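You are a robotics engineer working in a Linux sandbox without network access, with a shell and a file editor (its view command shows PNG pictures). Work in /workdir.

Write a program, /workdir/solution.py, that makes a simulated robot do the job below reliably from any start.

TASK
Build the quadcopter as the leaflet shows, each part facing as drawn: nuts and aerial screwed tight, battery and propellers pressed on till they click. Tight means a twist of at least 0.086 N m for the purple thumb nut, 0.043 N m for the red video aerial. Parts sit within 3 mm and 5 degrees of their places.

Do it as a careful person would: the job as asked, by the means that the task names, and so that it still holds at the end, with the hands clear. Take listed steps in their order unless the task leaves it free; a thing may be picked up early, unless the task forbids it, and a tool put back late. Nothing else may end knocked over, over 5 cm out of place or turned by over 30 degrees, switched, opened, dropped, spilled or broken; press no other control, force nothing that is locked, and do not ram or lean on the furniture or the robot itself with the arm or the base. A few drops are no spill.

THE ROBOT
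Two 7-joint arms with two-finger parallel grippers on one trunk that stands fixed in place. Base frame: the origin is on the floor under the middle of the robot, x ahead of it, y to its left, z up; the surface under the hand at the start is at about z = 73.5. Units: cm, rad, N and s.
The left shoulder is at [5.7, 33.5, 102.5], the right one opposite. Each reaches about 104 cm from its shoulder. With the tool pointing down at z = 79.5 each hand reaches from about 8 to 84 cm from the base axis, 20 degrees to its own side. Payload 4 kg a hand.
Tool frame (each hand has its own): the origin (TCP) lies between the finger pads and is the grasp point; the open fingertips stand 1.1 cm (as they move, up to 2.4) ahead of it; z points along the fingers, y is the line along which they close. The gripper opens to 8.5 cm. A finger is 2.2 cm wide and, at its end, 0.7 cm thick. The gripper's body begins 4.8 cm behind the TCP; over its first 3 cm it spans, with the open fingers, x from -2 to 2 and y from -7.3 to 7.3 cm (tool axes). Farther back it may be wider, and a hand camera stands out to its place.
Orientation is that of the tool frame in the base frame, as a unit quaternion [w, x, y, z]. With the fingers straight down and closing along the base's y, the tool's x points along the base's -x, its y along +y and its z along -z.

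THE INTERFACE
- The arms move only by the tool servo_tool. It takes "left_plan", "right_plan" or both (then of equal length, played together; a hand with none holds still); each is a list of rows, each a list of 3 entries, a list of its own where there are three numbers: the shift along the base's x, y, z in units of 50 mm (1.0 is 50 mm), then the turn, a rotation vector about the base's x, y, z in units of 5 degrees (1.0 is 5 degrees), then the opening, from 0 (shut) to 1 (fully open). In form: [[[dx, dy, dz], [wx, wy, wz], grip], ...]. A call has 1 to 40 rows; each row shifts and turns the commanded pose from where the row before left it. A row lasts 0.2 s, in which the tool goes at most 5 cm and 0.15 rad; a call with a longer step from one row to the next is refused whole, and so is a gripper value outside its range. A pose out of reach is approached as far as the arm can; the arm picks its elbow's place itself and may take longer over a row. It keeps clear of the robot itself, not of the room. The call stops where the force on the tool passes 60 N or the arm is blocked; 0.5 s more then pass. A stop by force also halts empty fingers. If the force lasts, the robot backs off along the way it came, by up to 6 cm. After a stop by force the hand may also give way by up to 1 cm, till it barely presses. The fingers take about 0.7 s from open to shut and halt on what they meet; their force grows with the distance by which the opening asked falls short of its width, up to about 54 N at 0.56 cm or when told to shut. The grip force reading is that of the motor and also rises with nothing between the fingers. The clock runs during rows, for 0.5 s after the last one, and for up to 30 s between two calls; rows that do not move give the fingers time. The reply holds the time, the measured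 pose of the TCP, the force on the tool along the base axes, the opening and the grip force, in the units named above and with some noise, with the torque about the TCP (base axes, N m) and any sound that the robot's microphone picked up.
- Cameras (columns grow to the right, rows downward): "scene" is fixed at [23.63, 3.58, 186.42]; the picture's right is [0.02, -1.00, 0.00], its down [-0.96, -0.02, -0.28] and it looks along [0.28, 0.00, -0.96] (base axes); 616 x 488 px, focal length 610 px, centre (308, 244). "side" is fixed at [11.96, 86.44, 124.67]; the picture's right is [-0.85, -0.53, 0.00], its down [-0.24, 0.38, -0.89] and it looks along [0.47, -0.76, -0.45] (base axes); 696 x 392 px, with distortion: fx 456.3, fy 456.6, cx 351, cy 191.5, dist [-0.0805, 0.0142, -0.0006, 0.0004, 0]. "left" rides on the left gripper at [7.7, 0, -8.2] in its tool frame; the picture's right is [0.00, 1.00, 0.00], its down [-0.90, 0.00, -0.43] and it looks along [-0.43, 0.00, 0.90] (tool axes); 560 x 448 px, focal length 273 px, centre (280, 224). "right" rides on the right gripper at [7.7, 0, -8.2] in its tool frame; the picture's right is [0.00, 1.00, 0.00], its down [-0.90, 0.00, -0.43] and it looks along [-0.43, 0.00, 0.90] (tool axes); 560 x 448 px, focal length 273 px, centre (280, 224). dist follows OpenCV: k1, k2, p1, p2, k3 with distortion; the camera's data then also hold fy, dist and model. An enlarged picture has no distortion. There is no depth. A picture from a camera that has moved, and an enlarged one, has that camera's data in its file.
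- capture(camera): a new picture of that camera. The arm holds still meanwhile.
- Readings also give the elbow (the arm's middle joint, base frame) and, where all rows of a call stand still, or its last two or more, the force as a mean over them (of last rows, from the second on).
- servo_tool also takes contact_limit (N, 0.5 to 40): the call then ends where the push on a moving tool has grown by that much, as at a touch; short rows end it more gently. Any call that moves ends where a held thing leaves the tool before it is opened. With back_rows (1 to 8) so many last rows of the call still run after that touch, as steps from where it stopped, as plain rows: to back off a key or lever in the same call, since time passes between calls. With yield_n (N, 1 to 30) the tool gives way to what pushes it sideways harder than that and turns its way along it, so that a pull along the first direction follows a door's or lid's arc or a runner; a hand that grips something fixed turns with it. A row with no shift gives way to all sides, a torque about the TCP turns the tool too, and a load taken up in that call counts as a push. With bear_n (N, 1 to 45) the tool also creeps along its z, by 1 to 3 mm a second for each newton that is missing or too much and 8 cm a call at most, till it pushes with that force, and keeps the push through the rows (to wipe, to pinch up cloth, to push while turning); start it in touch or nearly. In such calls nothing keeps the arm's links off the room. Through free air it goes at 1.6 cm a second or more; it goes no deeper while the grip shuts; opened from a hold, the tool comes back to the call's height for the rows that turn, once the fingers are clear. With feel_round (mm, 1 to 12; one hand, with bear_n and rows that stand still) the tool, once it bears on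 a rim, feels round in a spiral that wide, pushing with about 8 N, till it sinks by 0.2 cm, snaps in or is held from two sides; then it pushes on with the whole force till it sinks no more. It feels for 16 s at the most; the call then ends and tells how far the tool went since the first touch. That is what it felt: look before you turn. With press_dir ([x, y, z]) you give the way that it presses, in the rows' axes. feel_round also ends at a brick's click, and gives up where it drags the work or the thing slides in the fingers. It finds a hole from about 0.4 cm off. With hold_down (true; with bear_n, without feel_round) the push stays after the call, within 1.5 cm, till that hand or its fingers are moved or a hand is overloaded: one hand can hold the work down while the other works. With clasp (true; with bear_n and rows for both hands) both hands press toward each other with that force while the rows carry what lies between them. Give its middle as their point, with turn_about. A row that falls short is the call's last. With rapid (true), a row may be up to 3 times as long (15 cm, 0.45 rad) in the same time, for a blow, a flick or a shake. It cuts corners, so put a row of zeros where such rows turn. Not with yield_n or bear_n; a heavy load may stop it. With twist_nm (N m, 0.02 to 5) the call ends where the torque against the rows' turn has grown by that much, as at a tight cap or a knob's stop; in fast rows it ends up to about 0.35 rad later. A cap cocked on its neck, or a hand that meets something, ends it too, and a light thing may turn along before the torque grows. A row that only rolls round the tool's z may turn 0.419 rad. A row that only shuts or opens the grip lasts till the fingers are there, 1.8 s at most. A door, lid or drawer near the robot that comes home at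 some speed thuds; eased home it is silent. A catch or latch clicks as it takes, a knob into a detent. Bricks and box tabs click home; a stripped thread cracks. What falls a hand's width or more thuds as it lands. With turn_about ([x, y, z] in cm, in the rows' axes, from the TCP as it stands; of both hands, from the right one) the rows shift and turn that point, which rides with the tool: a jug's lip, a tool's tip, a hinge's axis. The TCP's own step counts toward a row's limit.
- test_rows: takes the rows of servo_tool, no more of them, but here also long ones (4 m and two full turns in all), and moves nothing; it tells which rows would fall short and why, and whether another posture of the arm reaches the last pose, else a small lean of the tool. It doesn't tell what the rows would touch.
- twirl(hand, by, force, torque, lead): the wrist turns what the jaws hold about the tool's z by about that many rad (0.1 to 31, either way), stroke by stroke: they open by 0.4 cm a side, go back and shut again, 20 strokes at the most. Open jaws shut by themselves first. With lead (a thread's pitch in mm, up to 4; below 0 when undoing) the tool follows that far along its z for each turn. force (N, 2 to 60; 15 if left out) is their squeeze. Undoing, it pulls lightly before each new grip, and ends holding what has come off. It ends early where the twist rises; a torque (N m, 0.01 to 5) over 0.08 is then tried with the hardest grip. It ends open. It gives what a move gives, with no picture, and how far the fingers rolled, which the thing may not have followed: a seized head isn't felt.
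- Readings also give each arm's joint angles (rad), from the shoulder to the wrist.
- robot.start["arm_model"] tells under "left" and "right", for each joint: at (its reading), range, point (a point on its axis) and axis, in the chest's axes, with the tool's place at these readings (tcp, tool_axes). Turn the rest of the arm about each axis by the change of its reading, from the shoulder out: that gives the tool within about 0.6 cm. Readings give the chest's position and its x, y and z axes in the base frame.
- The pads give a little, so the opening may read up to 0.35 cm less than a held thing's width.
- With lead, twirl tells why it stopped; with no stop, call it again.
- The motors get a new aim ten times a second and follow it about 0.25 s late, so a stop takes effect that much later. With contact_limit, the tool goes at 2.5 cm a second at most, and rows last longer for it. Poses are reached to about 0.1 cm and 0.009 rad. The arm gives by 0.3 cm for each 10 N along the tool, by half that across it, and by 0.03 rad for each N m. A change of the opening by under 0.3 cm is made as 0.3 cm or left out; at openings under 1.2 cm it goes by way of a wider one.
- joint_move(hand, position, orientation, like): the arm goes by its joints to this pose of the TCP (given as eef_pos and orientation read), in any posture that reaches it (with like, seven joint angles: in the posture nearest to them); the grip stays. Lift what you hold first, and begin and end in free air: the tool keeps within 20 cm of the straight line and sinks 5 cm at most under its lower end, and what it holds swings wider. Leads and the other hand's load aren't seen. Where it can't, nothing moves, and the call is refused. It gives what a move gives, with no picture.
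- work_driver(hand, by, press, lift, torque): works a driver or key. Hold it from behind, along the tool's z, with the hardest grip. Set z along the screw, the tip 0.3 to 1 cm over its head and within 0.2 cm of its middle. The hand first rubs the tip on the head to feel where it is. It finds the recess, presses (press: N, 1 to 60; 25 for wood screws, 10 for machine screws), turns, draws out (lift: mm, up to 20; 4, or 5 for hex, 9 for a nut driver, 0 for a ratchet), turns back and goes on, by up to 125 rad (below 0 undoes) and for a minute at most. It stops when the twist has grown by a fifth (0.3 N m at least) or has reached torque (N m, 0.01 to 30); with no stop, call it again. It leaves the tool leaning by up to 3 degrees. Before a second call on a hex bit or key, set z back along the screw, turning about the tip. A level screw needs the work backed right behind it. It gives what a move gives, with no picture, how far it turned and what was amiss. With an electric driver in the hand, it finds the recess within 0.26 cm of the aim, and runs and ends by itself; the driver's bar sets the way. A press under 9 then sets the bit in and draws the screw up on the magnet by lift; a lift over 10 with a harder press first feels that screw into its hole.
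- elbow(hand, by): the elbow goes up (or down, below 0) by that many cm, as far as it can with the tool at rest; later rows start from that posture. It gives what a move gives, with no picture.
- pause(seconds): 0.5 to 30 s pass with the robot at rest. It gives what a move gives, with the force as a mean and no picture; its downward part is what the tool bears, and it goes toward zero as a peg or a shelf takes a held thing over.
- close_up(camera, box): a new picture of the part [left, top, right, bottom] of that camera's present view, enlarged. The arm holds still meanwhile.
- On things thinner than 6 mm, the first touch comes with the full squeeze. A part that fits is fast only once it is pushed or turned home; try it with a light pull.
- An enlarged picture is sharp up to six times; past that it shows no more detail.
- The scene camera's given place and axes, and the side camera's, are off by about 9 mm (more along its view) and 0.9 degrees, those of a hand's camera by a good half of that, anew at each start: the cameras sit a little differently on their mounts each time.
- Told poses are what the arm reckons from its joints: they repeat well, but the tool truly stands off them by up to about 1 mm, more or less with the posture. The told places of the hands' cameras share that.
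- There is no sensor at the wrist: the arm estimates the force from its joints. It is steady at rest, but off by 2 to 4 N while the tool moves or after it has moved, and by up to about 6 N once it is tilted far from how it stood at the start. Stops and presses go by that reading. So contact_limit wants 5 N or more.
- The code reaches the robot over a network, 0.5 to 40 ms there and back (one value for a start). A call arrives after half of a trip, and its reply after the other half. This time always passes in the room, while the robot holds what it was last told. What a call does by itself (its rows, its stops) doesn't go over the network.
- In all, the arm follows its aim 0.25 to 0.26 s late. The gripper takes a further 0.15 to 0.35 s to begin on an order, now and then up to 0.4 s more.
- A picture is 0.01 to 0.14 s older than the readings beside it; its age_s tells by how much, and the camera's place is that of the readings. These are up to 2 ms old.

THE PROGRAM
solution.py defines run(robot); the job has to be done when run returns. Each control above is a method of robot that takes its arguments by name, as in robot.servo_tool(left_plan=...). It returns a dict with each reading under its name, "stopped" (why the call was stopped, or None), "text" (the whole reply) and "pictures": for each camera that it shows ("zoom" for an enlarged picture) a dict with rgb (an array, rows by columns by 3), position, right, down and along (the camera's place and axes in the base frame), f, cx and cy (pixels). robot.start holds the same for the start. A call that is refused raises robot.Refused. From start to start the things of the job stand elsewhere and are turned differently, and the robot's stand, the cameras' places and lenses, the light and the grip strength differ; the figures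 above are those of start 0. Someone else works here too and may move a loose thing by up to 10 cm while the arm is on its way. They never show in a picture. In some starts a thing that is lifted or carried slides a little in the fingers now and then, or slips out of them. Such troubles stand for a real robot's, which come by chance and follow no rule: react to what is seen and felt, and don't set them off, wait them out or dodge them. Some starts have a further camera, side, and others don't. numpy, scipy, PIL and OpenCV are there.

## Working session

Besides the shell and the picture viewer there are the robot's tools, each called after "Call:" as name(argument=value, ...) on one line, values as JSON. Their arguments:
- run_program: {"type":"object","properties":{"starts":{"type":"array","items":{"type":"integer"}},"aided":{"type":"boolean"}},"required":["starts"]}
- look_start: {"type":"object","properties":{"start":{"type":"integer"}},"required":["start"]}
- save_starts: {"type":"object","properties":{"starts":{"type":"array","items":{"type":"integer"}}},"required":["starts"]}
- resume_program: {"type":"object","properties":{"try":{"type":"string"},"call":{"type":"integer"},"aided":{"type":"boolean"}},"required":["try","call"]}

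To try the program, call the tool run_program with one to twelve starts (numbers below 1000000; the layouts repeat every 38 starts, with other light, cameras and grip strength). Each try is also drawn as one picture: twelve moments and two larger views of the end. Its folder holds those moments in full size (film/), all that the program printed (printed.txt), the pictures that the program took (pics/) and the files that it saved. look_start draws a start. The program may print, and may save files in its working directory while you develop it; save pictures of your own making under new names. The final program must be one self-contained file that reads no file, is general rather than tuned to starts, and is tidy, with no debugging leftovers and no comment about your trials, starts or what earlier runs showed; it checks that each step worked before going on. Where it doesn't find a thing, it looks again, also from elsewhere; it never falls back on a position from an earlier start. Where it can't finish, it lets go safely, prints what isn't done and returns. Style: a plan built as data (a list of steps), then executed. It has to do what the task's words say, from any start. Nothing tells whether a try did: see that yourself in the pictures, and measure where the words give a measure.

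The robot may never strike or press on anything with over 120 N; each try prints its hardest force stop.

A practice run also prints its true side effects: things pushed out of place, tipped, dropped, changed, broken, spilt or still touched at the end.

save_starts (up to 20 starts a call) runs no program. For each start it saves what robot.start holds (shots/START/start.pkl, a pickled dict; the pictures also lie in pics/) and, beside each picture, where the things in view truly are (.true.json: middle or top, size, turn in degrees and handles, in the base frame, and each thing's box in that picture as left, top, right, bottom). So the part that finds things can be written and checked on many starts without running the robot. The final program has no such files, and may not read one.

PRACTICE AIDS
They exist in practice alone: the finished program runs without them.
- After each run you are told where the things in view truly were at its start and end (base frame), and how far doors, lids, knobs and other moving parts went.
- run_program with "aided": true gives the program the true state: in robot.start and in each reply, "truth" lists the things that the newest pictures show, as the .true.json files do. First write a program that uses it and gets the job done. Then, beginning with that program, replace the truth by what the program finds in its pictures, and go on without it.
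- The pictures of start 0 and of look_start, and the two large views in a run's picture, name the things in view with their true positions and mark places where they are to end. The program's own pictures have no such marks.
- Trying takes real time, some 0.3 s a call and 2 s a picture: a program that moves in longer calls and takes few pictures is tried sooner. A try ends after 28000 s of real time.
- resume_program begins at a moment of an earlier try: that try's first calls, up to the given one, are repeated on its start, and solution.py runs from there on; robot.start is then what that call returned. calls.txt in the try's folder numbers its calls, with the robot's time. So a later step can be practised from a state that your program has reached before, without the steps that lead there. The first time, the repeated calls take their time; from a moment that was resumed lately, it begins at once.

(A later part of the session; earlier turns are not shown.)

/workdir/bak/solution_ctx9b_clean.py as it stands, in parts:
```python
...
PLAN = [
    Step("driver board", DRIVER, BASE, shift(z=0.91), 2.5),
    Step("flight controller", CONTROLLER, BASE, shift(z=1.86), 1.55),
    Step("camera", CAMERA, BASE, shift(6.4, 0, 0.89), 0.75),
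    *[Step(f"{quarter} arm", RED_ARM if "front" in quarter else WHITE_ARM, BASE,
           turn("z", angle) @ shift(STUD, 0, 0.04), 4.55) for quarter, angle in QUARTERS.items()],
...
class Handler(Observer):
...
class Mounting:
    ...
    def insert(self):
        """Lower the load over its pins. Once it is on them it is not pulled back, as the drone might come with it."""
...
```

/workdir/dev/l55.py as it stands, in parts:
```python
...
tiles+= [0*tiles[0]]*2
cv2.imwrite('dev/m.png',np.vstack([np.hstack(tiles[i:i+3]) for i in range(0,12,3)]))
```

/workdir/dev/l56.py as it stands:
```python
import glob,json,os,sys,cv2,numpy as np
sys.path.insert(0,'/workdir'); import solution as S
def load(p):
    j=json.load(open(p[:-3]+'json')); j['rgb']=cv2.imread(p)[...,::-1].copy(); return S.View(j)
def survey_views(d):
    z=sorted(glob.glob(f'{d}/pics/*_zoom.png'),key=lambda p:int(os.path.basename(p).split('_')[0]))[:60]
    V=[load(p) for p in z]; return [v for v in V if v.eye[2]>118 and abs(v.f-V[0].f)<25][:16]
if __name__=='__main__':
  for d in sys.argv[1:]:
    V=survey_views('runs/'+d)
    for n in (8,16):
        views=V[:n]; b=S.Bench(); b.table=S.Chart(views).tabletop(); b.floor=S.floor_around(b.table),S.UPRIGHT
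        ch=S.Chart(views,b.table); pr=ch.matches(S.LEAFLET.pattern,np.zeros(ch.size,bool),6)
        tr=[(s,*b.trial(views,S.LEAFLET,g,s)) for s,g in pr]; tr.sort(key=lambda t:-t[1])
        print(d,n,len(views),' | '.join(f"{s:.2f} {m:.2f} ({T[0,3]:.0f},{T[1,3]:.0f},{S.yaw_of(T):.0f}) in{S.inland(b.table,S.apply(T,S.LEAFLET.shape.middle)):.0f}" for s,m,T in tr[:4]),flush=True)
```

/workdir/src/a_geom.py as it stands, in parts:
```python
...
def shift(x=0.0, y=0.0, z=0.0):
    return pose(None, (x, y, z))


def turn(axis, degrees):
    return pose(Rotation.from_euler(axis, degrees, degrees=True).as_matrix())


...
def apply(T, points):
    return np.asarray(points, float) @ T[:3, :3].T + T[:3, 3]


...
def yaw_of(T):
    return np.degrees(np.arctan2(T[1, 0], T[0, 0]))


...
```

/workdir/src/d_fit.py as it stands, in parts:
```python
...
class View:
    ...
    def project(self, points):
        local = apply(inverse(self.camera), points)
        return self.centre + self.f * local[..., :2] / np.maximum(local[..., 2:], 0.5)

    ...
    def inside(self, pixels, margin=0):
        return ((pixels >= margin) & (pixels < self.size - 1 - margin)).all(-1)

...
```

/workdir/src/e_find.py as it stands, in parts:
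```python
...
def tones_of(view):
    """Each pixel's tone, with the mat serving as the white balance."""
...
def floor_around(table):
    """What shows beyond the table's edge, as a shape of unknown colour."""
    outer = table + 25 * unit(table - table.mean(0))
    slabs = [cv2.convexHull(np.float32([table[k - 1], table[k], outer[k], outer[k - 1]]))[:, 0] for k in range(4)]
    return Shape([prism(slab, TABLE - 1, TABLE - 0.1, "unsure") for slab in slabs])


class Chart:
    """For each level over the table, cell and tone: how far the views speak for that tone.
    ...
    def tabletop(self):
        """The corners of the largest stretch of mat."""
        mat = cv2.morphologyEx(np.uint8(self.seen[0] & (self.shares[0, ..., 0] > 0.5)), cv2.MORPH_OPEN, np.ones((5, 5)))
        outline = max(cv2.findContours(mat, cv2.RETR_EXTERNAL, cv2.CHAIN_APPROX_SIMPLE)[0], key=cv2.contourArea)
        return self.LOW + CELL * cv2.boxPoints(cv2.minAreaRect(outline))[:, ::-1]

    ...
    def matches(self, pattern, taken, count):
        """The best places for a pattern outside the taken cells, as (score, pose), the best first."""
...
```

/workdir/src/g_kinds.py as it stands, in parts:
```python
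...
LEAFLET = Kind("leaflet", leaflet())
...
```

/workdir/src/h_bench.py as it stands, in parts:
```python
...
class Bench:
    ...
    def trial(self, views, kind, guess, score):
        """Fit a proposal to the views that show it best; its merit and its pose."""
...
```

View /workdir/runs/055_start35/pics/000_scene.png

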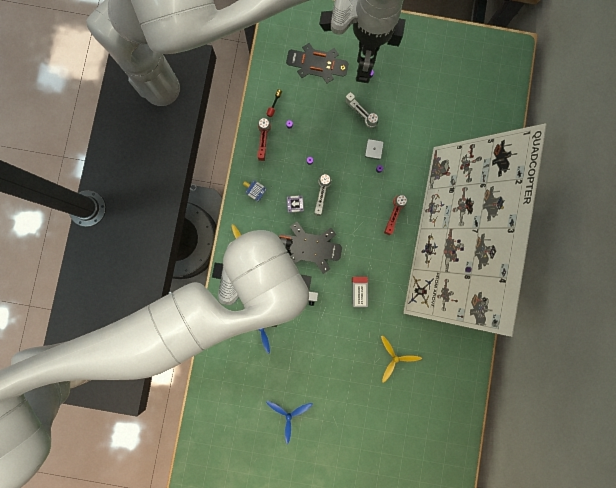

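```bash
cd /workdir && cat > dev/l57.py <<'E'
import pickle
exec(open('/workdir/dev/l56.py').read().split("if __name__")[0])
u,v=np.meshgrid(np.linspace(-21.5,21.5,60),np.linspace(0.3,30.4,30))
FACE=S.apply(S.shift(z=0.15)@S.turn('y',-60),np.stack([v,u,0*u],-1).reshape(-1,3))
def share(views,tones,T):
    P=S.apply(T,FACE); a=b=0
    for w,t in zip(views,tones):
        px=w.project(P); k=w.inside(px)&((P-w.eye)@w.camera[:3,2]>1); c,r=np.rint(px[k]).astype(int).T
        a+=(t[r,c]==0).sum(); b+=k.sum()
    return 1-(a+30)/(b+60)
for d in sorted(sum([glob.glob(f'runs/{r}_*') for r in sys.argv[1:]],[])):
    V=survey_views(d); tones=[S.tones_of(w) for w in V]; out=[]
    for n in (8,16):
        views=V[:n]; b=S.Bench(); b.table=S.Chart(views).tabletop(); b.floor=S.floor_around(b.table),S.UPRIGHT
        ch=S.Chart(views,b.table); pr=ch.matches(S.LEAFLET.pattern,np.zeros(ch.size,bool),6)
        tr=[(s,*b.trial(views,S.LEAFLET,g,s)) for s,g in pr]
        old=max(tr,key=lambda t:t[1])[2]; top=pr[0][1]; new=max(pr,key=lambda p:p[0]*share(views,tones,p[1])**3)[1]
        out.append((old,top,new))
    st=sorted(glob.glob(d+'/state_*.pkl'),key=lambda p:int(p.split('_')[-1][:-4]))
    run=pickle.load(open(st[0],'rb'))['parts'][0][0] if st else out[1][0]
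    pickle.dump(dict(out=out,run=run),open(d+'/leaf.pkl','wb'))
    f=lambda T:f"({T[0,3]:.0f},{T[1,3]:.0f},{S.yaw_of(T):.0f})"
    print(d[5:],'run',f(run),'| 8:',*map(f,out[0]),'| 16:',*map(f,out[1]),flush=True)
E
(python dev/l57.py 055 051 > dev/l57a.txt 2>&1 &) ; python dev/l57.py 054 049 > dev/l57b.txt 2>&1; sleep 5; cat dev/l57a.txt dev/l57b.txt
```

```text
051_start155 run (80,-14,-1) | 8: (81,-15,-0) (80,-14,-1) (80,-14,-1) | 16: (81,-15,-0) (80,-14,-3) (80,-14,-3)
051_start157 run (80,-13,2) | 8: (79,-14,2) (79,-11,2) (80,-15,3) | 16: (80,-14,2) (80,-14,2) (80,-14,2)
051_start159 run (79,-4,-8) | 8: (79,-4,-9) (79,-4,-11) (79,-4,-11) | 16: (79,-3,-9) (78,-3,-6) (78,-3,-6)
051_start161 run (78,-6,-4) | 8: (78,-7,-5) (78,-6,-6) (78,-6,-6) | 16: (78,-6,-5) (78,-5,-5) (78,-5,-5)
051_start162 run (78,-1,-2) | 8: (77,-0,-2) (77,-0,-3) (77,-0,-3) | 16: (77,-0,-2) (77,-0,-1) (77,-0,-1)
051_start167 run (84,-0,-1) | 8: (85,0,-1) (84,1,-3) (84,1,-3) | 16: (84,1,-1) (84,2,-2) (84,2,-2)
051_start168 run (80,6,-3) | 8: (80,11,-2) (79,7,-1) (81,3,11) | 16: (80,5,-3) (79,5,-1) (79,5,-1)
051_start170 run (83,14,6) | 8: (83,14,6) (82,15,8) (82,15,8) | 16: (83,13,6) (82,14,6) (82,14,6)
051_start173 run (78,-9,2) | 8: (78,-9,2) (78,-9,1) (78,-9,1) | 16: (79,-11,2) (77,-6,2) (78,-11,0)
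051_start176 run (85,4,6) | 8: (84,3,6) (84,3,5) (84,3,5) | 16: (84,3,6) (84,3,5) (84,3,5)
051_start177 run (89,-13,6) | 8: (89,-13,6) (90,-13,6) (90,-13,6) | 16: (90,-13,6) (90,-13,5) (90,-13,5)
051_start179 run (72,3,-2) | 8: (73,4,-1) (73,4,0) (73,4,0) | 16: (73,4,-1) (72,5,-2) (72,5,-2)
055_start28 run (69,-2,9) | 8: (69,-2,9) (69,-2,10) (69,-2,10) | 16: (69,-2,9) (69,-2,10) (69,-2,10)
055_start29 run (81,-9,-4) | 8: (81,-9,-4) (81,-9,-3) (81,-9,-3) | 16: (81,-9,-4) (81,-8,-4) (81,-8,-4)
055_start30 run (74,-3,-5) | 8: (74,-3,-5) (73,-4,-2) (73,-4,-2) | 16: (74,-3,-5) (73,-4,-2) (73,-4,-2)
055_start31 run (85,-12,7) | 8: (85,-12,7) (86,-12,8) (2,-35,57) | 16: (85,-12,7) (85,-12,8) (85,-12,8)
055_start32 run (96,23,-3) | 8: (94,13,-1) (94,13,1) (7,31,144) | 16: (96,23,-3) (94,12,0) (11,-4,72)
055_start33 run (82,-12,-1) | 8: (82,-12,-1) (82,-8,1) (82,-11,0) | 16: (82,-12,-1) (82,-8,0) (82,-11,0)
055_start34 run (88,-5,1) | 8: (89,-4,1) (89,-4,1) (89,-4,1) | 16: (88,-5,1) (88,-5,2) (4,2,67)
055_start35 run (74,10,-2) | 8: (26,-33,-2) (74,10,0) (27,-25,0) | 16: (74,10,-2) (74,10,-1) (74,10,-1)
055_start36 run (75,-10,-2) | 8: (75,-10,-2) (75,-11,-4) (75,-11,-4) | 16: (75,-10,-2) (75,-10,-1) (75,-10,-1)
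055_start37 run (77,-7,-1) | 8: (78,-8,-1) (77,-7,-4) (77,-7,-4) | 16: (77,-7,-1) (77,-6,-1) (77,-6,-1)
049_start133 run (94,12,2) | 8: (94,13,2) (93,13,1) (6,31,140) | 16: (92,26,3) (93,16,2) (9,31,155)
049_start135 run (78,-10,2) | 8: (77,-11,1) (77,-11,3) (77,-11,3) | 16: (77,-11,1) (77,-10,3) (77,-10,3)
049_start136 run (86,-11,2) | 8: (86,-11,3) (86,-12,2) (86,-12,2) | 16: (86,-10,2) (86,-9,2) (86,-9,2)
049_start137 run (79,-4,1) | 8: (79,-2,1) (78,-2,2) (32,-30,-178) | 16: (79,-3,1) (78,-4,2) (78,-4,2)
049_start152 run (84,-4,4) | 8: (85,-4,4) (84,-4,5) (84,-4,5) | 16: (84,-4,4) (84,-5,5) (3,-1,69)
049_start153 run (84,-3,1) | 8: (84,-2,2) (84,-2,0) (84,-2,0) | 16: (84,-2,1) (84,-2,1) (84,-2,1)
049_start154 run (84,-9,7) | 8: (84,-9,7) (84,-9,5) (84,-9,5) | 16: (84,-8,7) (84,-7,5) (84,-7,5)
049_start156 run (75,-4,0) | 8: (75,-5,1) (75,-4,0) (75,-4,0) | 16: (75,-5,1) (75,-4,-2) (75,-4,-2)
049_start158 run (78,1,7) | 8: (77,2,6) (77,1,10) (77,1,10) | 16: (78,2,7) (78,1,10) (78,1,10)
049_start160 run (79,8,-8) | 8: (80,7,-8) (80,8,-10) (80,8,-10) | 16: (80,8,-9) (79,6,-8) (79,6,-8)
049_start163 run (73,7,2) | 8: (74,7,1) (73,7,3) (27,-24,0) | 16: (72,6,1) (73,8,1) (73,8,1)
049_start166 run (77,-3,-0) | 8: (77,-4,-0) (77,-4,-1) (77,-4,-1) | 16: (77,-3,-1) (76,-3,-2) (76,-3,-2)
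054_start168 run (80,5,-3) | 8: (80,5,-3) (79,6,-1) (79,6,-1) | 16: (80,5,-3) (78,3,-1) (79,6,-1)
054_start17 run (84,-2,1) | 8: (85,-1,1) (84,-0,-4) (84,-0,-4) | 16: (84,-1,-1) (84,0,-3) (84,0,-3)
054_start191 run (84,-3,1) | 8: (84,-2,1) (83,-3,1) (83,-3,1) | 16: (84,-3,1) (84,-3,1) (84,-3,1)
054_start194 run (75,-4,1) | 8: (75,-5,-0) (75,-5,-1) (75,-5,-1) | 16: (75,-5,-0) (75,-5,2) (75,-5,2)
054_start197 run (79,-3,-7) | 8: (79,-3,-8) (79,-4,-8) (79,-4,-8) | 16: (79,-4,-8) (79,-4,-9) (79,-4,-9)
054_start200 run (78,-1,-2) | 8: (77,-1,-2) (77,-1,-4) (77,-1,-4) | 16: (77,-0,-2) (77,-0,-2) (77,-0,-2)
054_start203 run (78,1,-0) | 8: (79,-0,-1) (78,0,1) (78,0,1) | 16: (78,-0,-1) (77,-0,-1) (77,-0,-1)
054_start206 run (80,5,-3) | 8: (79,5,-4) (79,4,-2) (79,4,-2) | 16: (80,5,-3) (80,4,-2) (80,4,-2)
054_start209 run (94,14,2) | 8: (94,14,2) (94,15,3) (94,15,3) | 16: (94,14,2) (94,14,3) (94,14,3)
054_start212 run (86,-11,3) | 8: (86,-11,4) (85,-12,4) (85,-12,4) | 16: (86,-11,3) (85,-11,4) (85,-11,4)
054_start215 run (90,-14,6) | 8: (90,-13,6) (90,-12,6) (90,-12,6) | 16: (91,-14,7) (90,-13,6) (90,-13,6)
054_start9 run (78,-7,-4) | 8: (78,-8,-4) (78,-9,-3) (78,-9,-3) | 16: (78,-8,-4) (79,-4,-4) (79,-4,-4)
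```

```bash
cd /workdir && cat > dev/z55.py <<'E'
# montage of zoom pictures of a run: z55.py run first last step
import glob,cv2,numpy as np,os,sys
d='runs/'+sys.argv[1]; a,b=int(sys.argv[2]),int(sys.argv[3]); step=int(sys.argv[4]) if len(sys.argv)>4 else 1
num=lambda p:int(os.path.basename(p).split('_')[0])
z=[p for p in sorted(glob.glob(d+'/pics/*_zoom.png'),key=num) if a<=num(p)<=b][::step]
T=[]
for p in z:
    im=cv2.resize(cv2.imread(p),(300,240),interpolation=cv2.INTER_AREA); cv2.putText(im,str(num(p)),(4,20),0,0.7,(255,255,255),2); T.append(im)
while len(T)%6: T.append(0*T[0])
cv2.imwrite('dev/m.png',np.vstack([np.hstack(T[i:i+6]) for i in range(0,len(T),6)])); print(len(z))
E
for s in 31 32; do echo $s; grep -n "joint_move\|twirl" runs/055_start$s/calls.txt | cut -d: -f2 | tr '\n' ';'; echo; ls runs/055_start$s/pics | grep zoom.png | cut -d_ -f1 | sort -n | tr '\n' ' '; echo; done
```

```text
31
2 3.4 s joint_move;4 6.4 s joint_move;135 276.1 s joint_move;150 302.7 s joint_move;352 677.0 s twirl;356 739.9 s twirl;360 797.5 s twirl;394 898.8 s twirl;398 959.3 s twirl;402 1025.8 s twirl;453 1145.7 s twirl;457 1208.1 s twirl;461 1266.8 s twirl;495 1368.1 s twirl;499 1429.8 s twirl;503 1497.0 s twirl;529 1535.9 s joint_move;544 1564.6 s joint_move;592 1706.9 s joint_move;607 1732.5 s joint_move;646 1843.6 s twirl;650 1895.5 s twirl;
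009 010 012 013 017 018 021 022 025 027 030 032 035 037 040 041 043 044 048 051 053 056 058 061 063 064 067 068 071 072 074 075 079 080 082 083 086 087 089 090 093 095 097 100 102 106 110 115 122 126 130 138 142 146 149 163 164 166 167 170 171 173 174 180 181 183 184 186 187 189 190 193 195 197 199 201 205 209 212 214 220 222 226 229 231 233 239 242 246 250 252 257 259 263 267 269 274 277 281 285 287 292 294 299 306 309 313 317 319 324 327 331 339 341 345 348 350 352 354 359 362 366 369 371 376 379 384 387 389 395 400 405 422 425 429 432 434 440 445 450 469 471 475 482 485 489 493 495 497 503 508 512 530 533 537 540 542 548 552 557 574 577 583 584 586 587 589 590 592 593 598 599 602 603 605 606 608 609 611 613 615 617 619 621 625 636 638 640 642 644 648 649 651 652 654 655 657 658 663 664 666 667 670 671 673 674 676 680 687 689 693 696 698 704 708 727 729 733 736 738 745 748 752 755 757 760 767 769 773 776 778 781 790 792 796 803 805 809 812 814 817 823 826 830 833 835 837 840 847 
32
2 2.8 s joint_move;4 6.2 s joint_move;280 509.6 s joint_move;295 537.0 s joint_move;399 774.0 s twirl;403 838.3 s twirl;407 908.5 s twirl;442 993.8 s twirl;446 1055.4 s twirl;450 1113.3 s twirl;487 1209.5 s twirl;491 1272.8 s twirl;495 1332.5 s twirl;541 1433.0 s twirl;545 1495.3 s twirl;549 1555.4 s twirl;593 1605.1 s joint_move;608 1632.1 s joint_move;656 1775.2 s joint_move;671 1801.8 s joint_move;711 1930.2 s twirl;715 1961.6 s twirl;
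009 010 012 013 017 018 021 022 025 027 030 032 035 037 040 041 043 044 048 051 053 056 058 061 063 064 067 068 071 072 074 075 079 080 082 083 086 087 089 090 093 095 097 100 102 105 109 117 121 125 135 139 143 151 153 158 165 167 172 175 177 183 185 189 193 195 200 204 208 215 219 223 226 228 230 236 239 243 251 254 258 262 264 266 268 273 277 281 288 292 296 299 301 303 309 320 321 323 324 326 327 329 330 336 337 339 340 342 343 345 346 348 352 355 359 363 365 370 372 376 385 388 392 395 397 399 401 407 409 413 417 419 424 426 430 433 435 437 445 450 455 474 476 480 483 485 491 496 501 518 520 524 527 529 531 533 539 544 548 566 568 572 579 581 585 588 590 596 600 605 624 641 643 649 650 652 653 655 656 658 659 665 666 668 669 671 672 674 675 678 680 682 684 686 688 692 702 704 706 708 710 714 715 717 718 720 721 723 724 729 730 732 733 736 737 739 740 742 746 753 756 760 763 765 771 775 794 796 800 807 809 813 816 818 820 828 831 835 842 845 849 852 854 856 858 862 868 870 874 878 880 883 890 894 898 905 908 912 915 917 920 926 929 933 940 943 947 950 952 955 962 
```

```bash
cd /workdir && python dev/z55.py 055_start31 122 201 && cp dev/m.png dev/m1.png && python dev/z55.py 055_start31 309 371 && cp dev/m.png dev/m2.png && python -c "
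import cv2,numpy as np
r=[]
for s in (31,32):
    im=cv2.imread(f'runs/055_start{s}/pics/000_scene.png'); r.append(cv2.resize(im,None,fx=1.5,fy=1.5))
cv2.imwrite('dev/m3.png',np.hstack(r))"
```

```text
28
19
```

View /workdir/dev/m1.png

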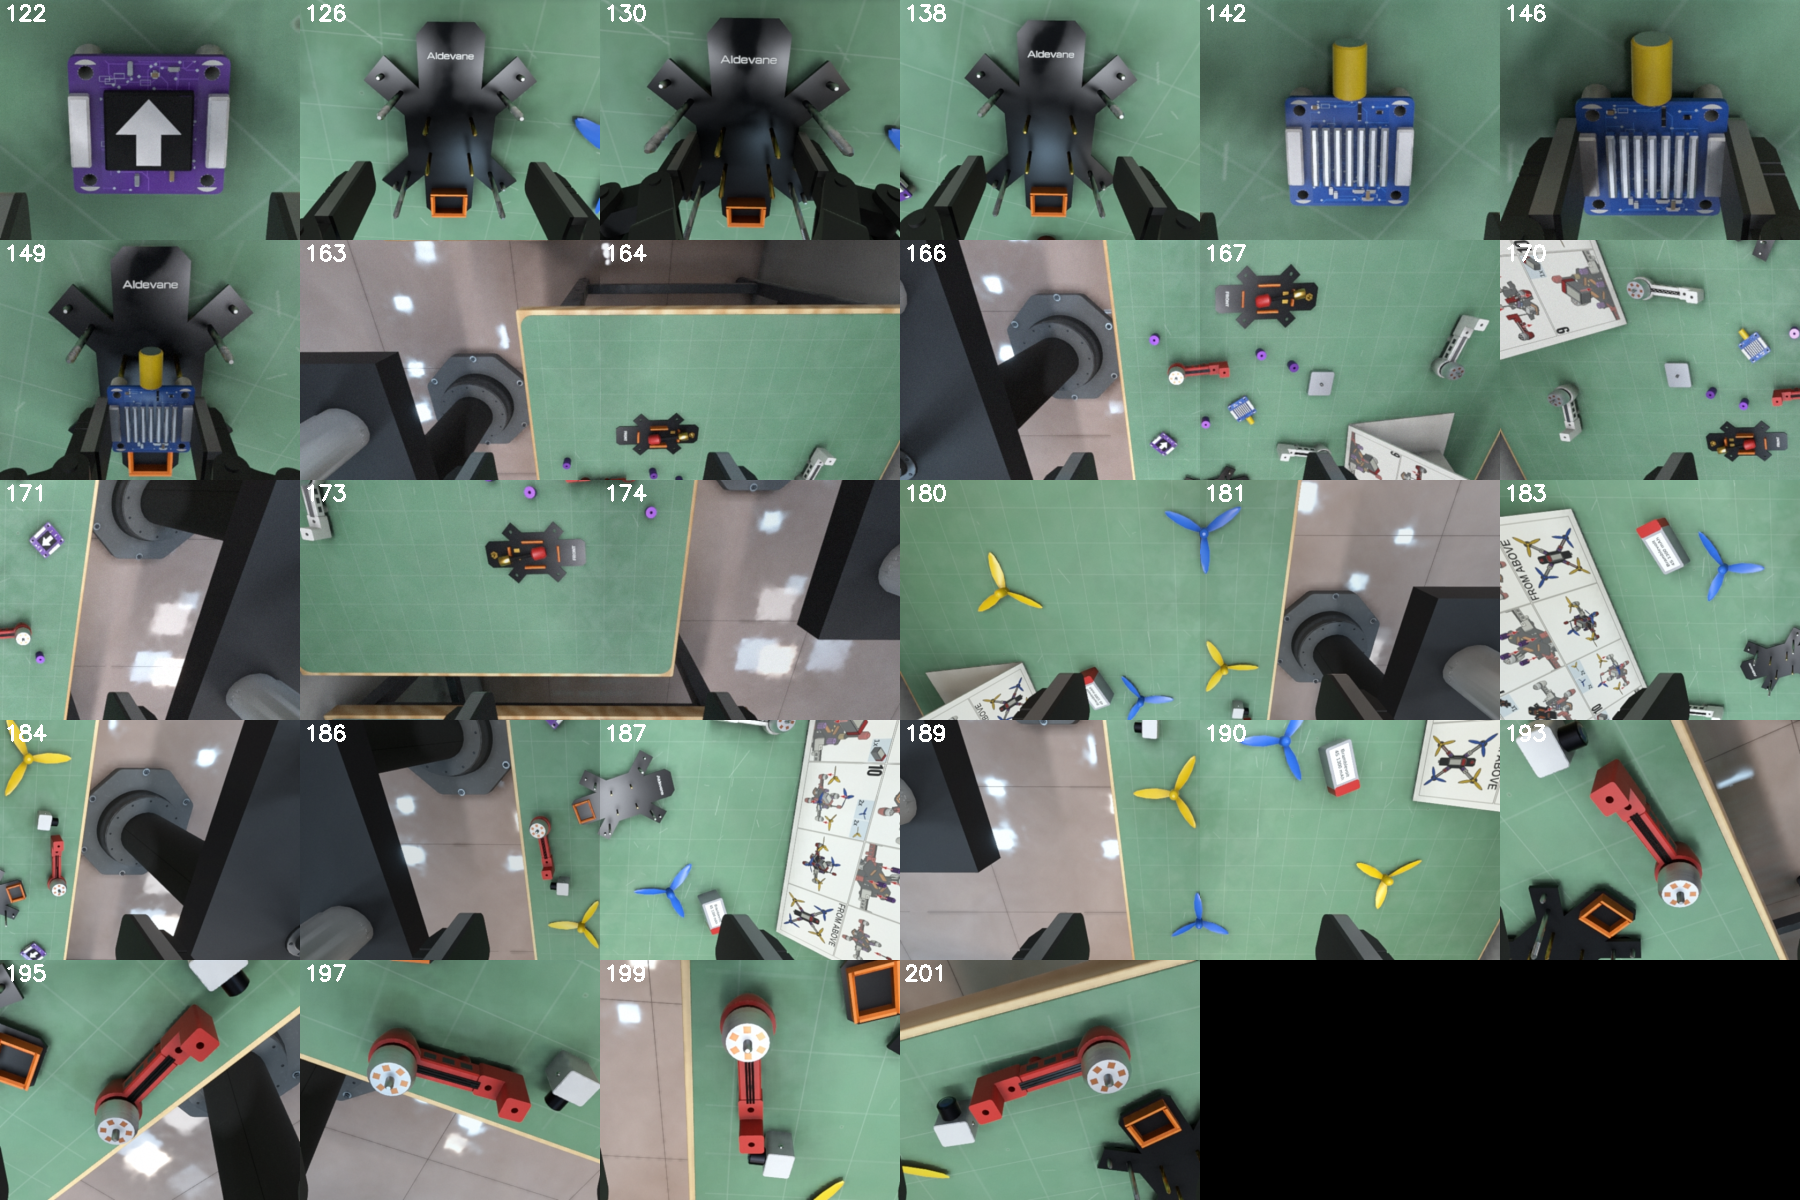

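View /workdir/dev/m2.png

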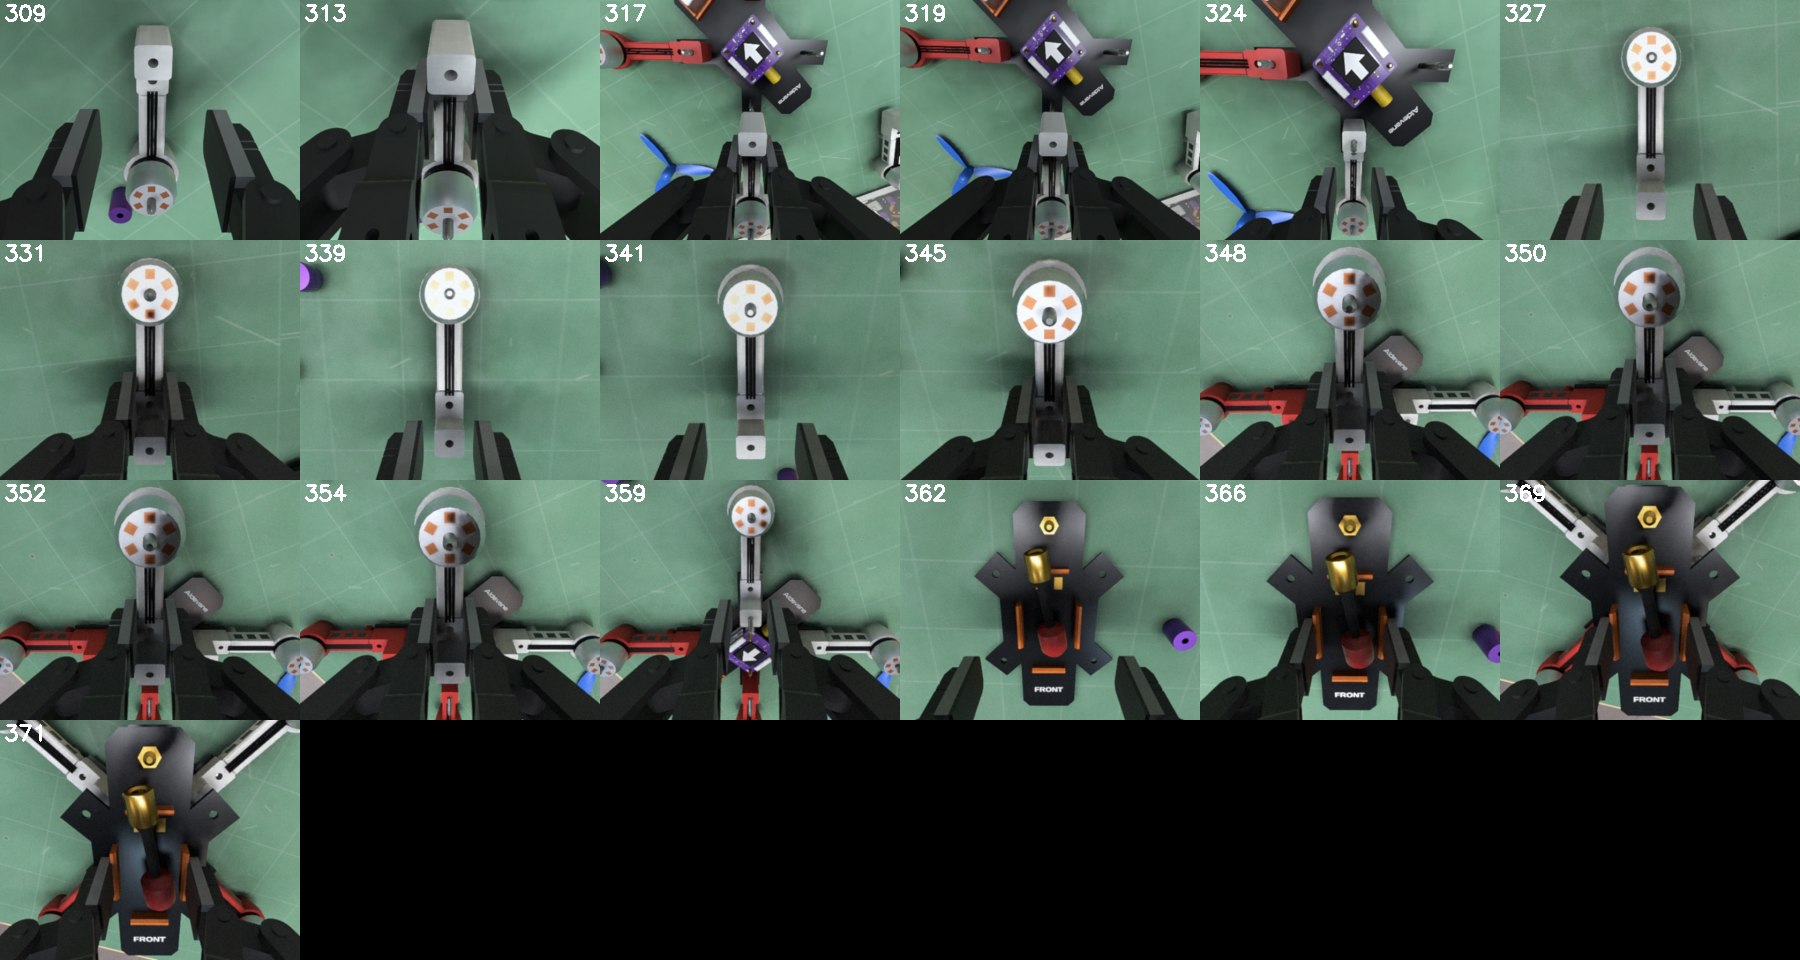

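```bash
cd /workdir
cat > dev/tr55.py <<'E'
# the pictures just before each review of a clean run
import glob,cv2,numpy as np,os,sys,json
num=lambda p:int(os.path.basename(p).split('_')[0])
rows=[]
for arg in sys.argv[1:]:
    d,ks=arg.split(':'); z=sorted(glob.glob(f'runs/{d}/pics/*_zoom.png'),key=num)
    high=[json.load(open(p[:-3]+'json'))['position'][2]>118 for p in z]
    starts=[i for i in range(45,len(z)-8) if all(high[i:i+8]) and not high[i-1]]
    print(d,[num(z[i]) for i in starts])
    for k in ks.split(','):
        i=starts[int(k)]; T=[]
        for p in z[i-6:i]:
            im=cv2.resize(cv2.imread(p),(300,240),interpolation=cv2.INTER_AREA); cv2.putText(im,f'{d[-2:]}:{num(p)}',(4,20),0,0.7,(255,255,255),2); T.append(im)
        rows.append(np.hstack(T))
cv2.imwrite('dev/m.png',np.vstack(rows))
E
python dev/tr55.py 055_start28:-1 055_start35:-1 055_start29:0 055_start32:0 055_start36:1 055_start34:0
```

```text
055_start28 [208, 596]
055_start35 [464, 665]
055_start29 [233]
055_start32 [320, 649, 714]
055_start36 [199, 282, 338, 699]
055_start34 []Traceback (most recent call last):
  File "/workdir/dev/tr55.py", line 11, in <module>
    i=starts[int(k)]; T=[]
      ~~~~~~^^^^^^^^
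IndexError: list index out of range
```

View /workdir/dev/m.png

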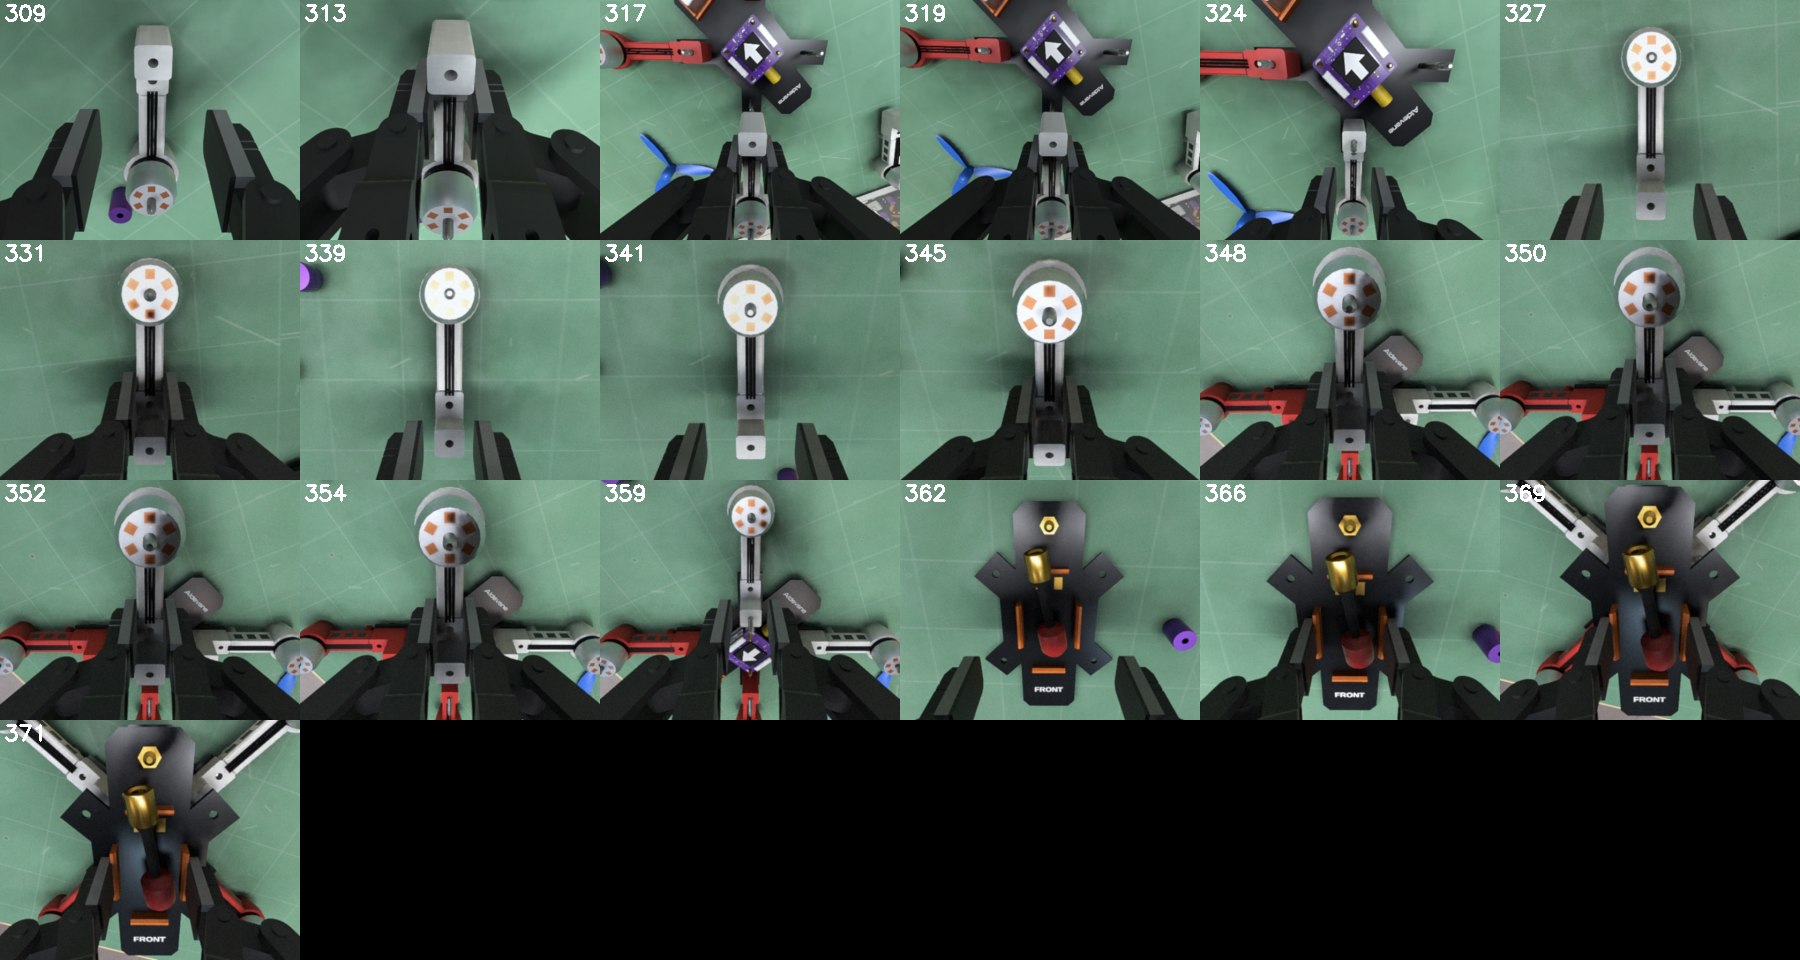

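```bash
cd /workdir && python dev/tr55.py 055_start28:-1 055_start35:-1 055_start29:0 055_start32:0,1 055_start36:1
```

```text
055_start28 [208, 596]
055_start35 [464, 665]
055_start29 [233]
055_start32 [320, 649, 714]
055_start36 [199, 282, 338, 699]
```

View /workdir/dev/m.png

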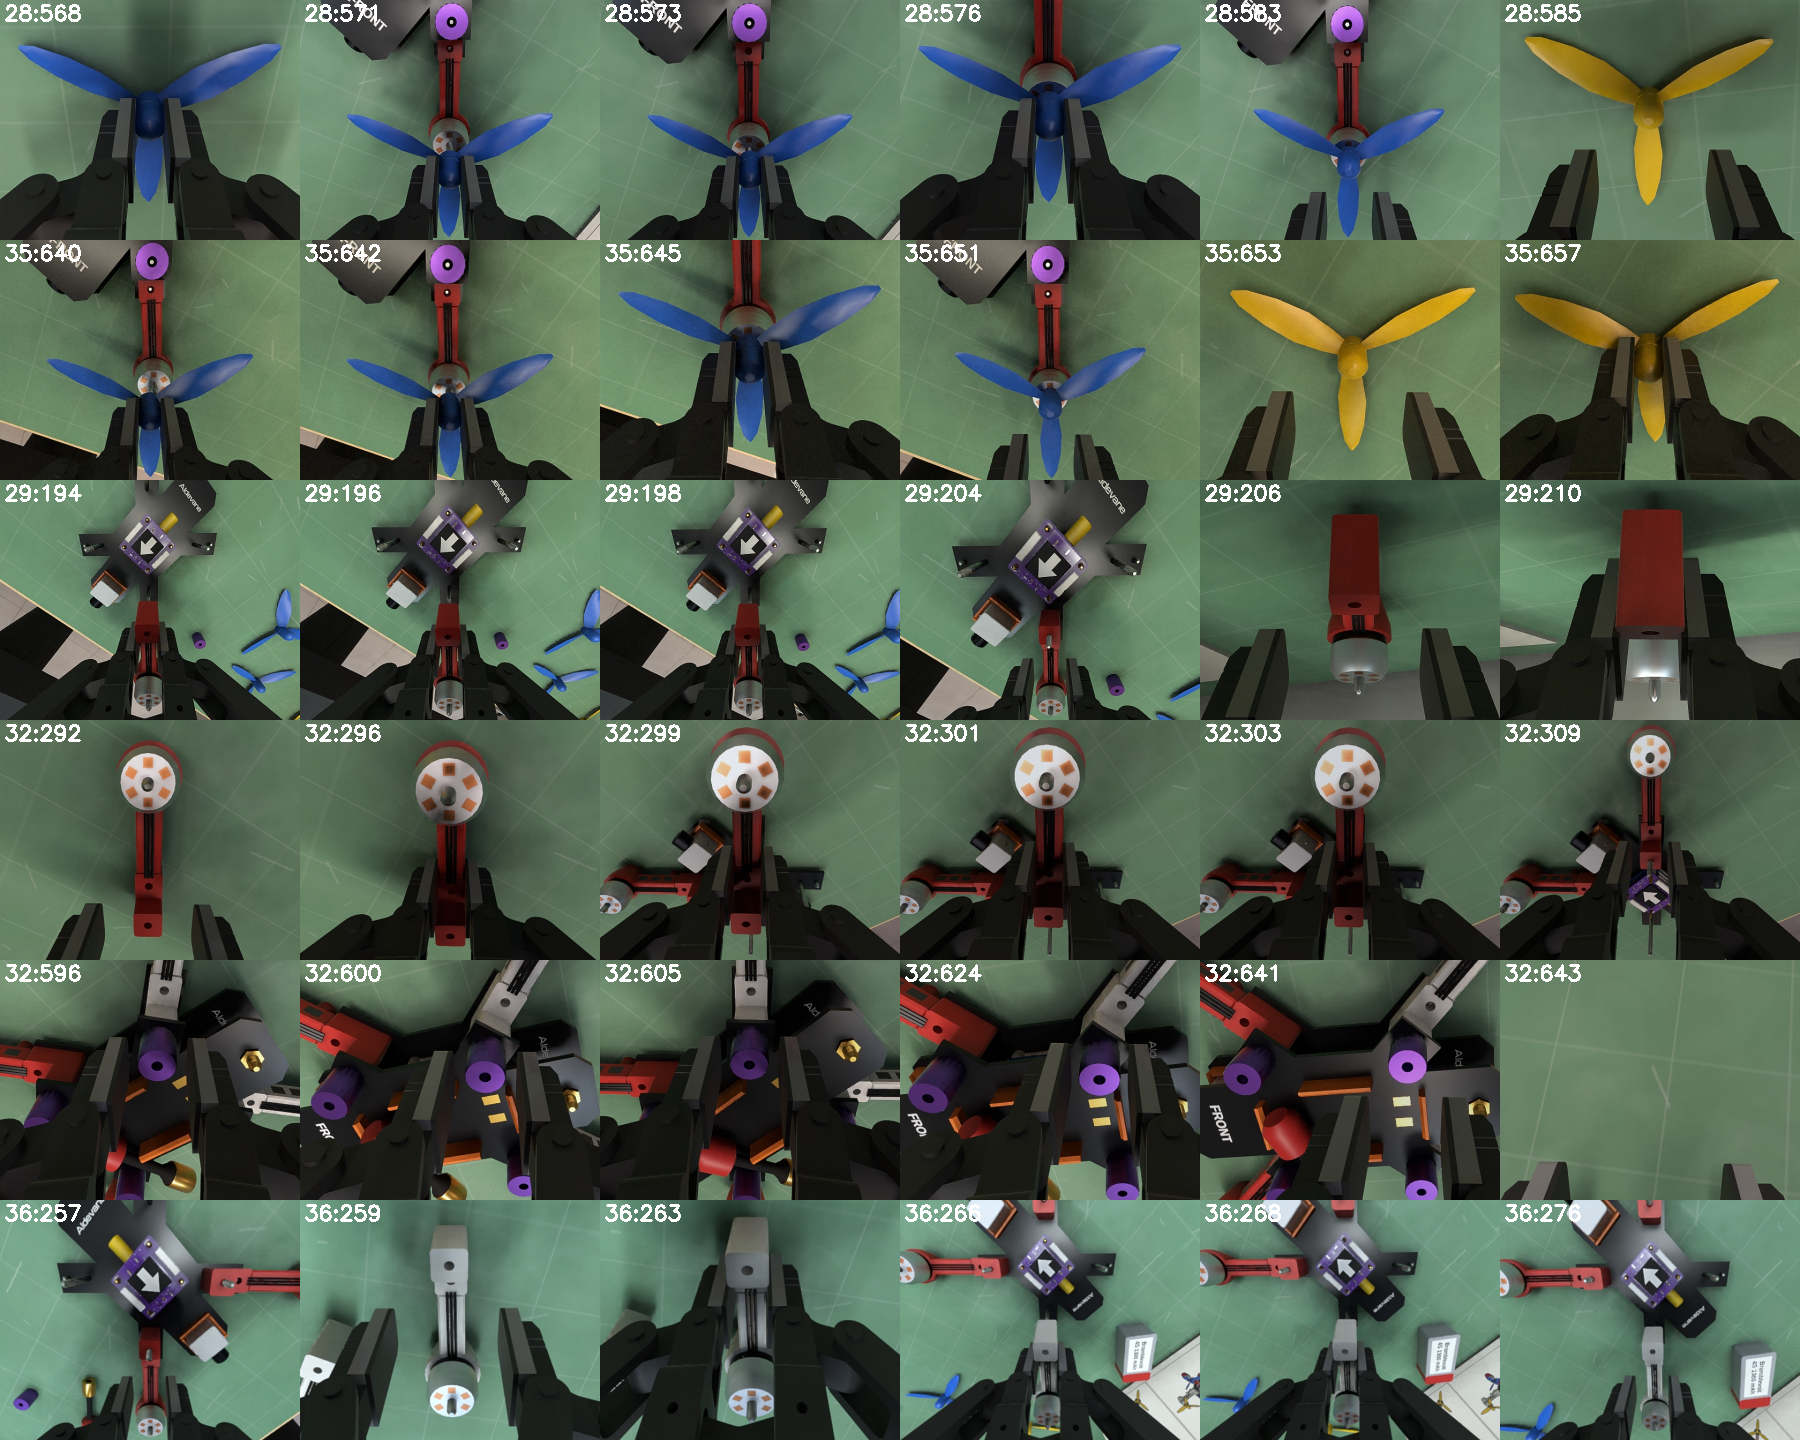

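```bash
cd /workdir && cp bak/solution_ctx9b_clean.py dev/sol9b.py && cat > dev/l58.py <<'E'
import pickle
exec(open('/workdir/dev/l56.py').read().split("if __name__")[0].replace("sys.path.insert(0,'/workdir'); import solution as S","sys.path.insert(0,'/workdir/dev'); import sol9b as S"))
for d in sorted(sum([glob.glob(f'runs/{r}_*') for r in sys.argv[1:]],[])):
    V=survey_views(d); out=[]
    for n in (8,16):
        views=V[:n]; b=S.Bench(); b.table=S.Chart(views).tabletop(); b.floor=S.floor_around(b.table),S.UPRIGHT
        ch=S.Chart(views,b.table); pr=ch.matches(S.LEAFLET.pattern,np.zeros(ch.size,bool),6)
        out.append([(s,g,*b.trial(views,S.LEAFLET,g,s)) for s,g in pr])
    pickle.dump(out,open(d+'/leaf2.pkl','wb'))
E
(python dev/l58.py 055 051 > /dev/null 2>&1 &); (python dev/l58.py 054 049 >/dev/null 2>&1 &) ; cat dev/st.py; cat dev/t3.py | head -60; cat dev/build.sh dev/snap.sh
```

```text
exec(open('/workdir/dev/lib.py').read())
class R: pass
def builder(path):
    st=pickle.load(open(path,'rb')); r=R(); r.start={**pickle.load(open('/workdir/shots/0/start.pkl','rb')),**st['start']}
    b=Builder(r)
    b.site=st['site']; b.bench.table=st['table']; b.bench.floor=floor_around(st['table']),UPRIGHT
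    for p,(T,on) in zip(b.bench.parts,st['parts']): p.placed=T; p.base=b.bench.base if on else None
    b.bench.built={k:b.bench.parts[i] for k,i in st['built'].items()}
    b.bench.remodel()
    for h,d in zip(b.hands,st['hands']): h.__dict__.update({'told_mount':CAMERA_MOUNT,**d})
    return b
"""offline planner test on the true layouts (props placed at random)"""
exec(open('/workdir/dev/lib.py').read())
class R: pass
NAMES={'drone bottom plate':BOTTOM,'blue motor driver board':DRIVER,'purple flight controller':CONTROLLER,'small drone camera':CAMERA,'drone top plate':TOP,'red motor arm':RED_ARM,'white motor arm':WHITE_ARM,'purple thumb nut':NUT,'red video aerial':AERIAL,'grey flight battery':BATTERY,'yellow propeller':YELLOW_PROPELLER}
def world(s):
    g=sorted(f for f in glob.glob('/workdir/runs/0[2-9]*_start*/state_[4-9]?.pkl') if int(f.split('start')[1].split('/')[0])%38==s)
    d=os.path.dirname(g[-1]); st=pickle.load(open(min(f for f in g if f.startswith(d+'/')),'rb'))
    r=R(); r.start={**pickle.load(open('/workdir/shots/0/start.pkl','rb')),**st['start']}; B=Builder(r); b=B.bench
    b.table=st['table']
    for p,(T,on) in zip(b.parts,st['parts']): p.placed=T
    return B
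def say(tag,p,o): 
    return f" {tag}:{p.kind.name[:7]}"+(f"({o.hand.name[0]}{o.cost:.1f}"+(f",{lean_of(p.pose@o.hold):.0f}°" if lean_of(p.pose@o.hold)>3 else '')+")" if o else 'NONE')
def play(B,s):
    b=B.bench
    t=time.time(); site=B.site=best_site(b,B.hands); line=f"{s} plate {b.base.pose[:2,3].round()} site {site.round()}"
    goal=flat(*site,TABLE); moved=apart(BOTTOM.shape,goal,b.base.pose)>.5
    for p in b.loose():
        if in_the_way(site,p,p.pose) and (moved or p.kind not in EARLY):
            st=next(x for x in PLAN if x.kind is p.kind); o=best_relay(b,B.hands,p,site,[goal@place_in_drone(st)@turn('z',a) for a in p.kind.spins]); line+=say('CLEAR',p,o)
            if o: p.pose=o.goal
    if moved: line+=say('MOVE',b.base,best_transfer(b,B.hands,b.base,b.base.pose,[goal],False)); b.base.pose=goal
    for st in PLAN:
        for k in range(4):
            parts=[p for p in b.loose() if p.kind is st.kind]
            os_=[(best_transfer(b,B.hands,p,p.pose,B.seats(st),True),p) for p in parts]; os_=[o for o in os_ if o[0]]
            if os_: break
            o=best_relay(b,B.hands,parts[0],site,B.seats(st)); line+=say('RELAY',parts[0],o)
            if not o: break
            parts[0].pose=o.goal
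        if os_: o,p=min(os_,key=lambda o:o[0].cost); line+=f" {o.hand.name[0]}{o.cost:.1f}" if o.cost>.8 else ''; p.pose=o.goal
        else: p=parts[0]; p.pose=B.seats(st)[0]; line+=' FAIL'
        p.ride_on(b.base); b.built[st.name]=p
    print(line,round(time.time()-t),'s',flush=True)
if __name__=='__main__':
    for s in map(int,sys.argv[1:]): play(world(s),s)
#!/bin/bash
# usage: build.sh [extra files...] -> solution.py
cd /workdir; cat src/[a-z]_*.py "$@" > solution.py; python3 -m py_compile solution.py
#!/bin/bash
cd /workdir; tar czf bak/$(date +%d_%H%M)_$1.tgz src dev/*.py dev/*.sh NOTES.md
```

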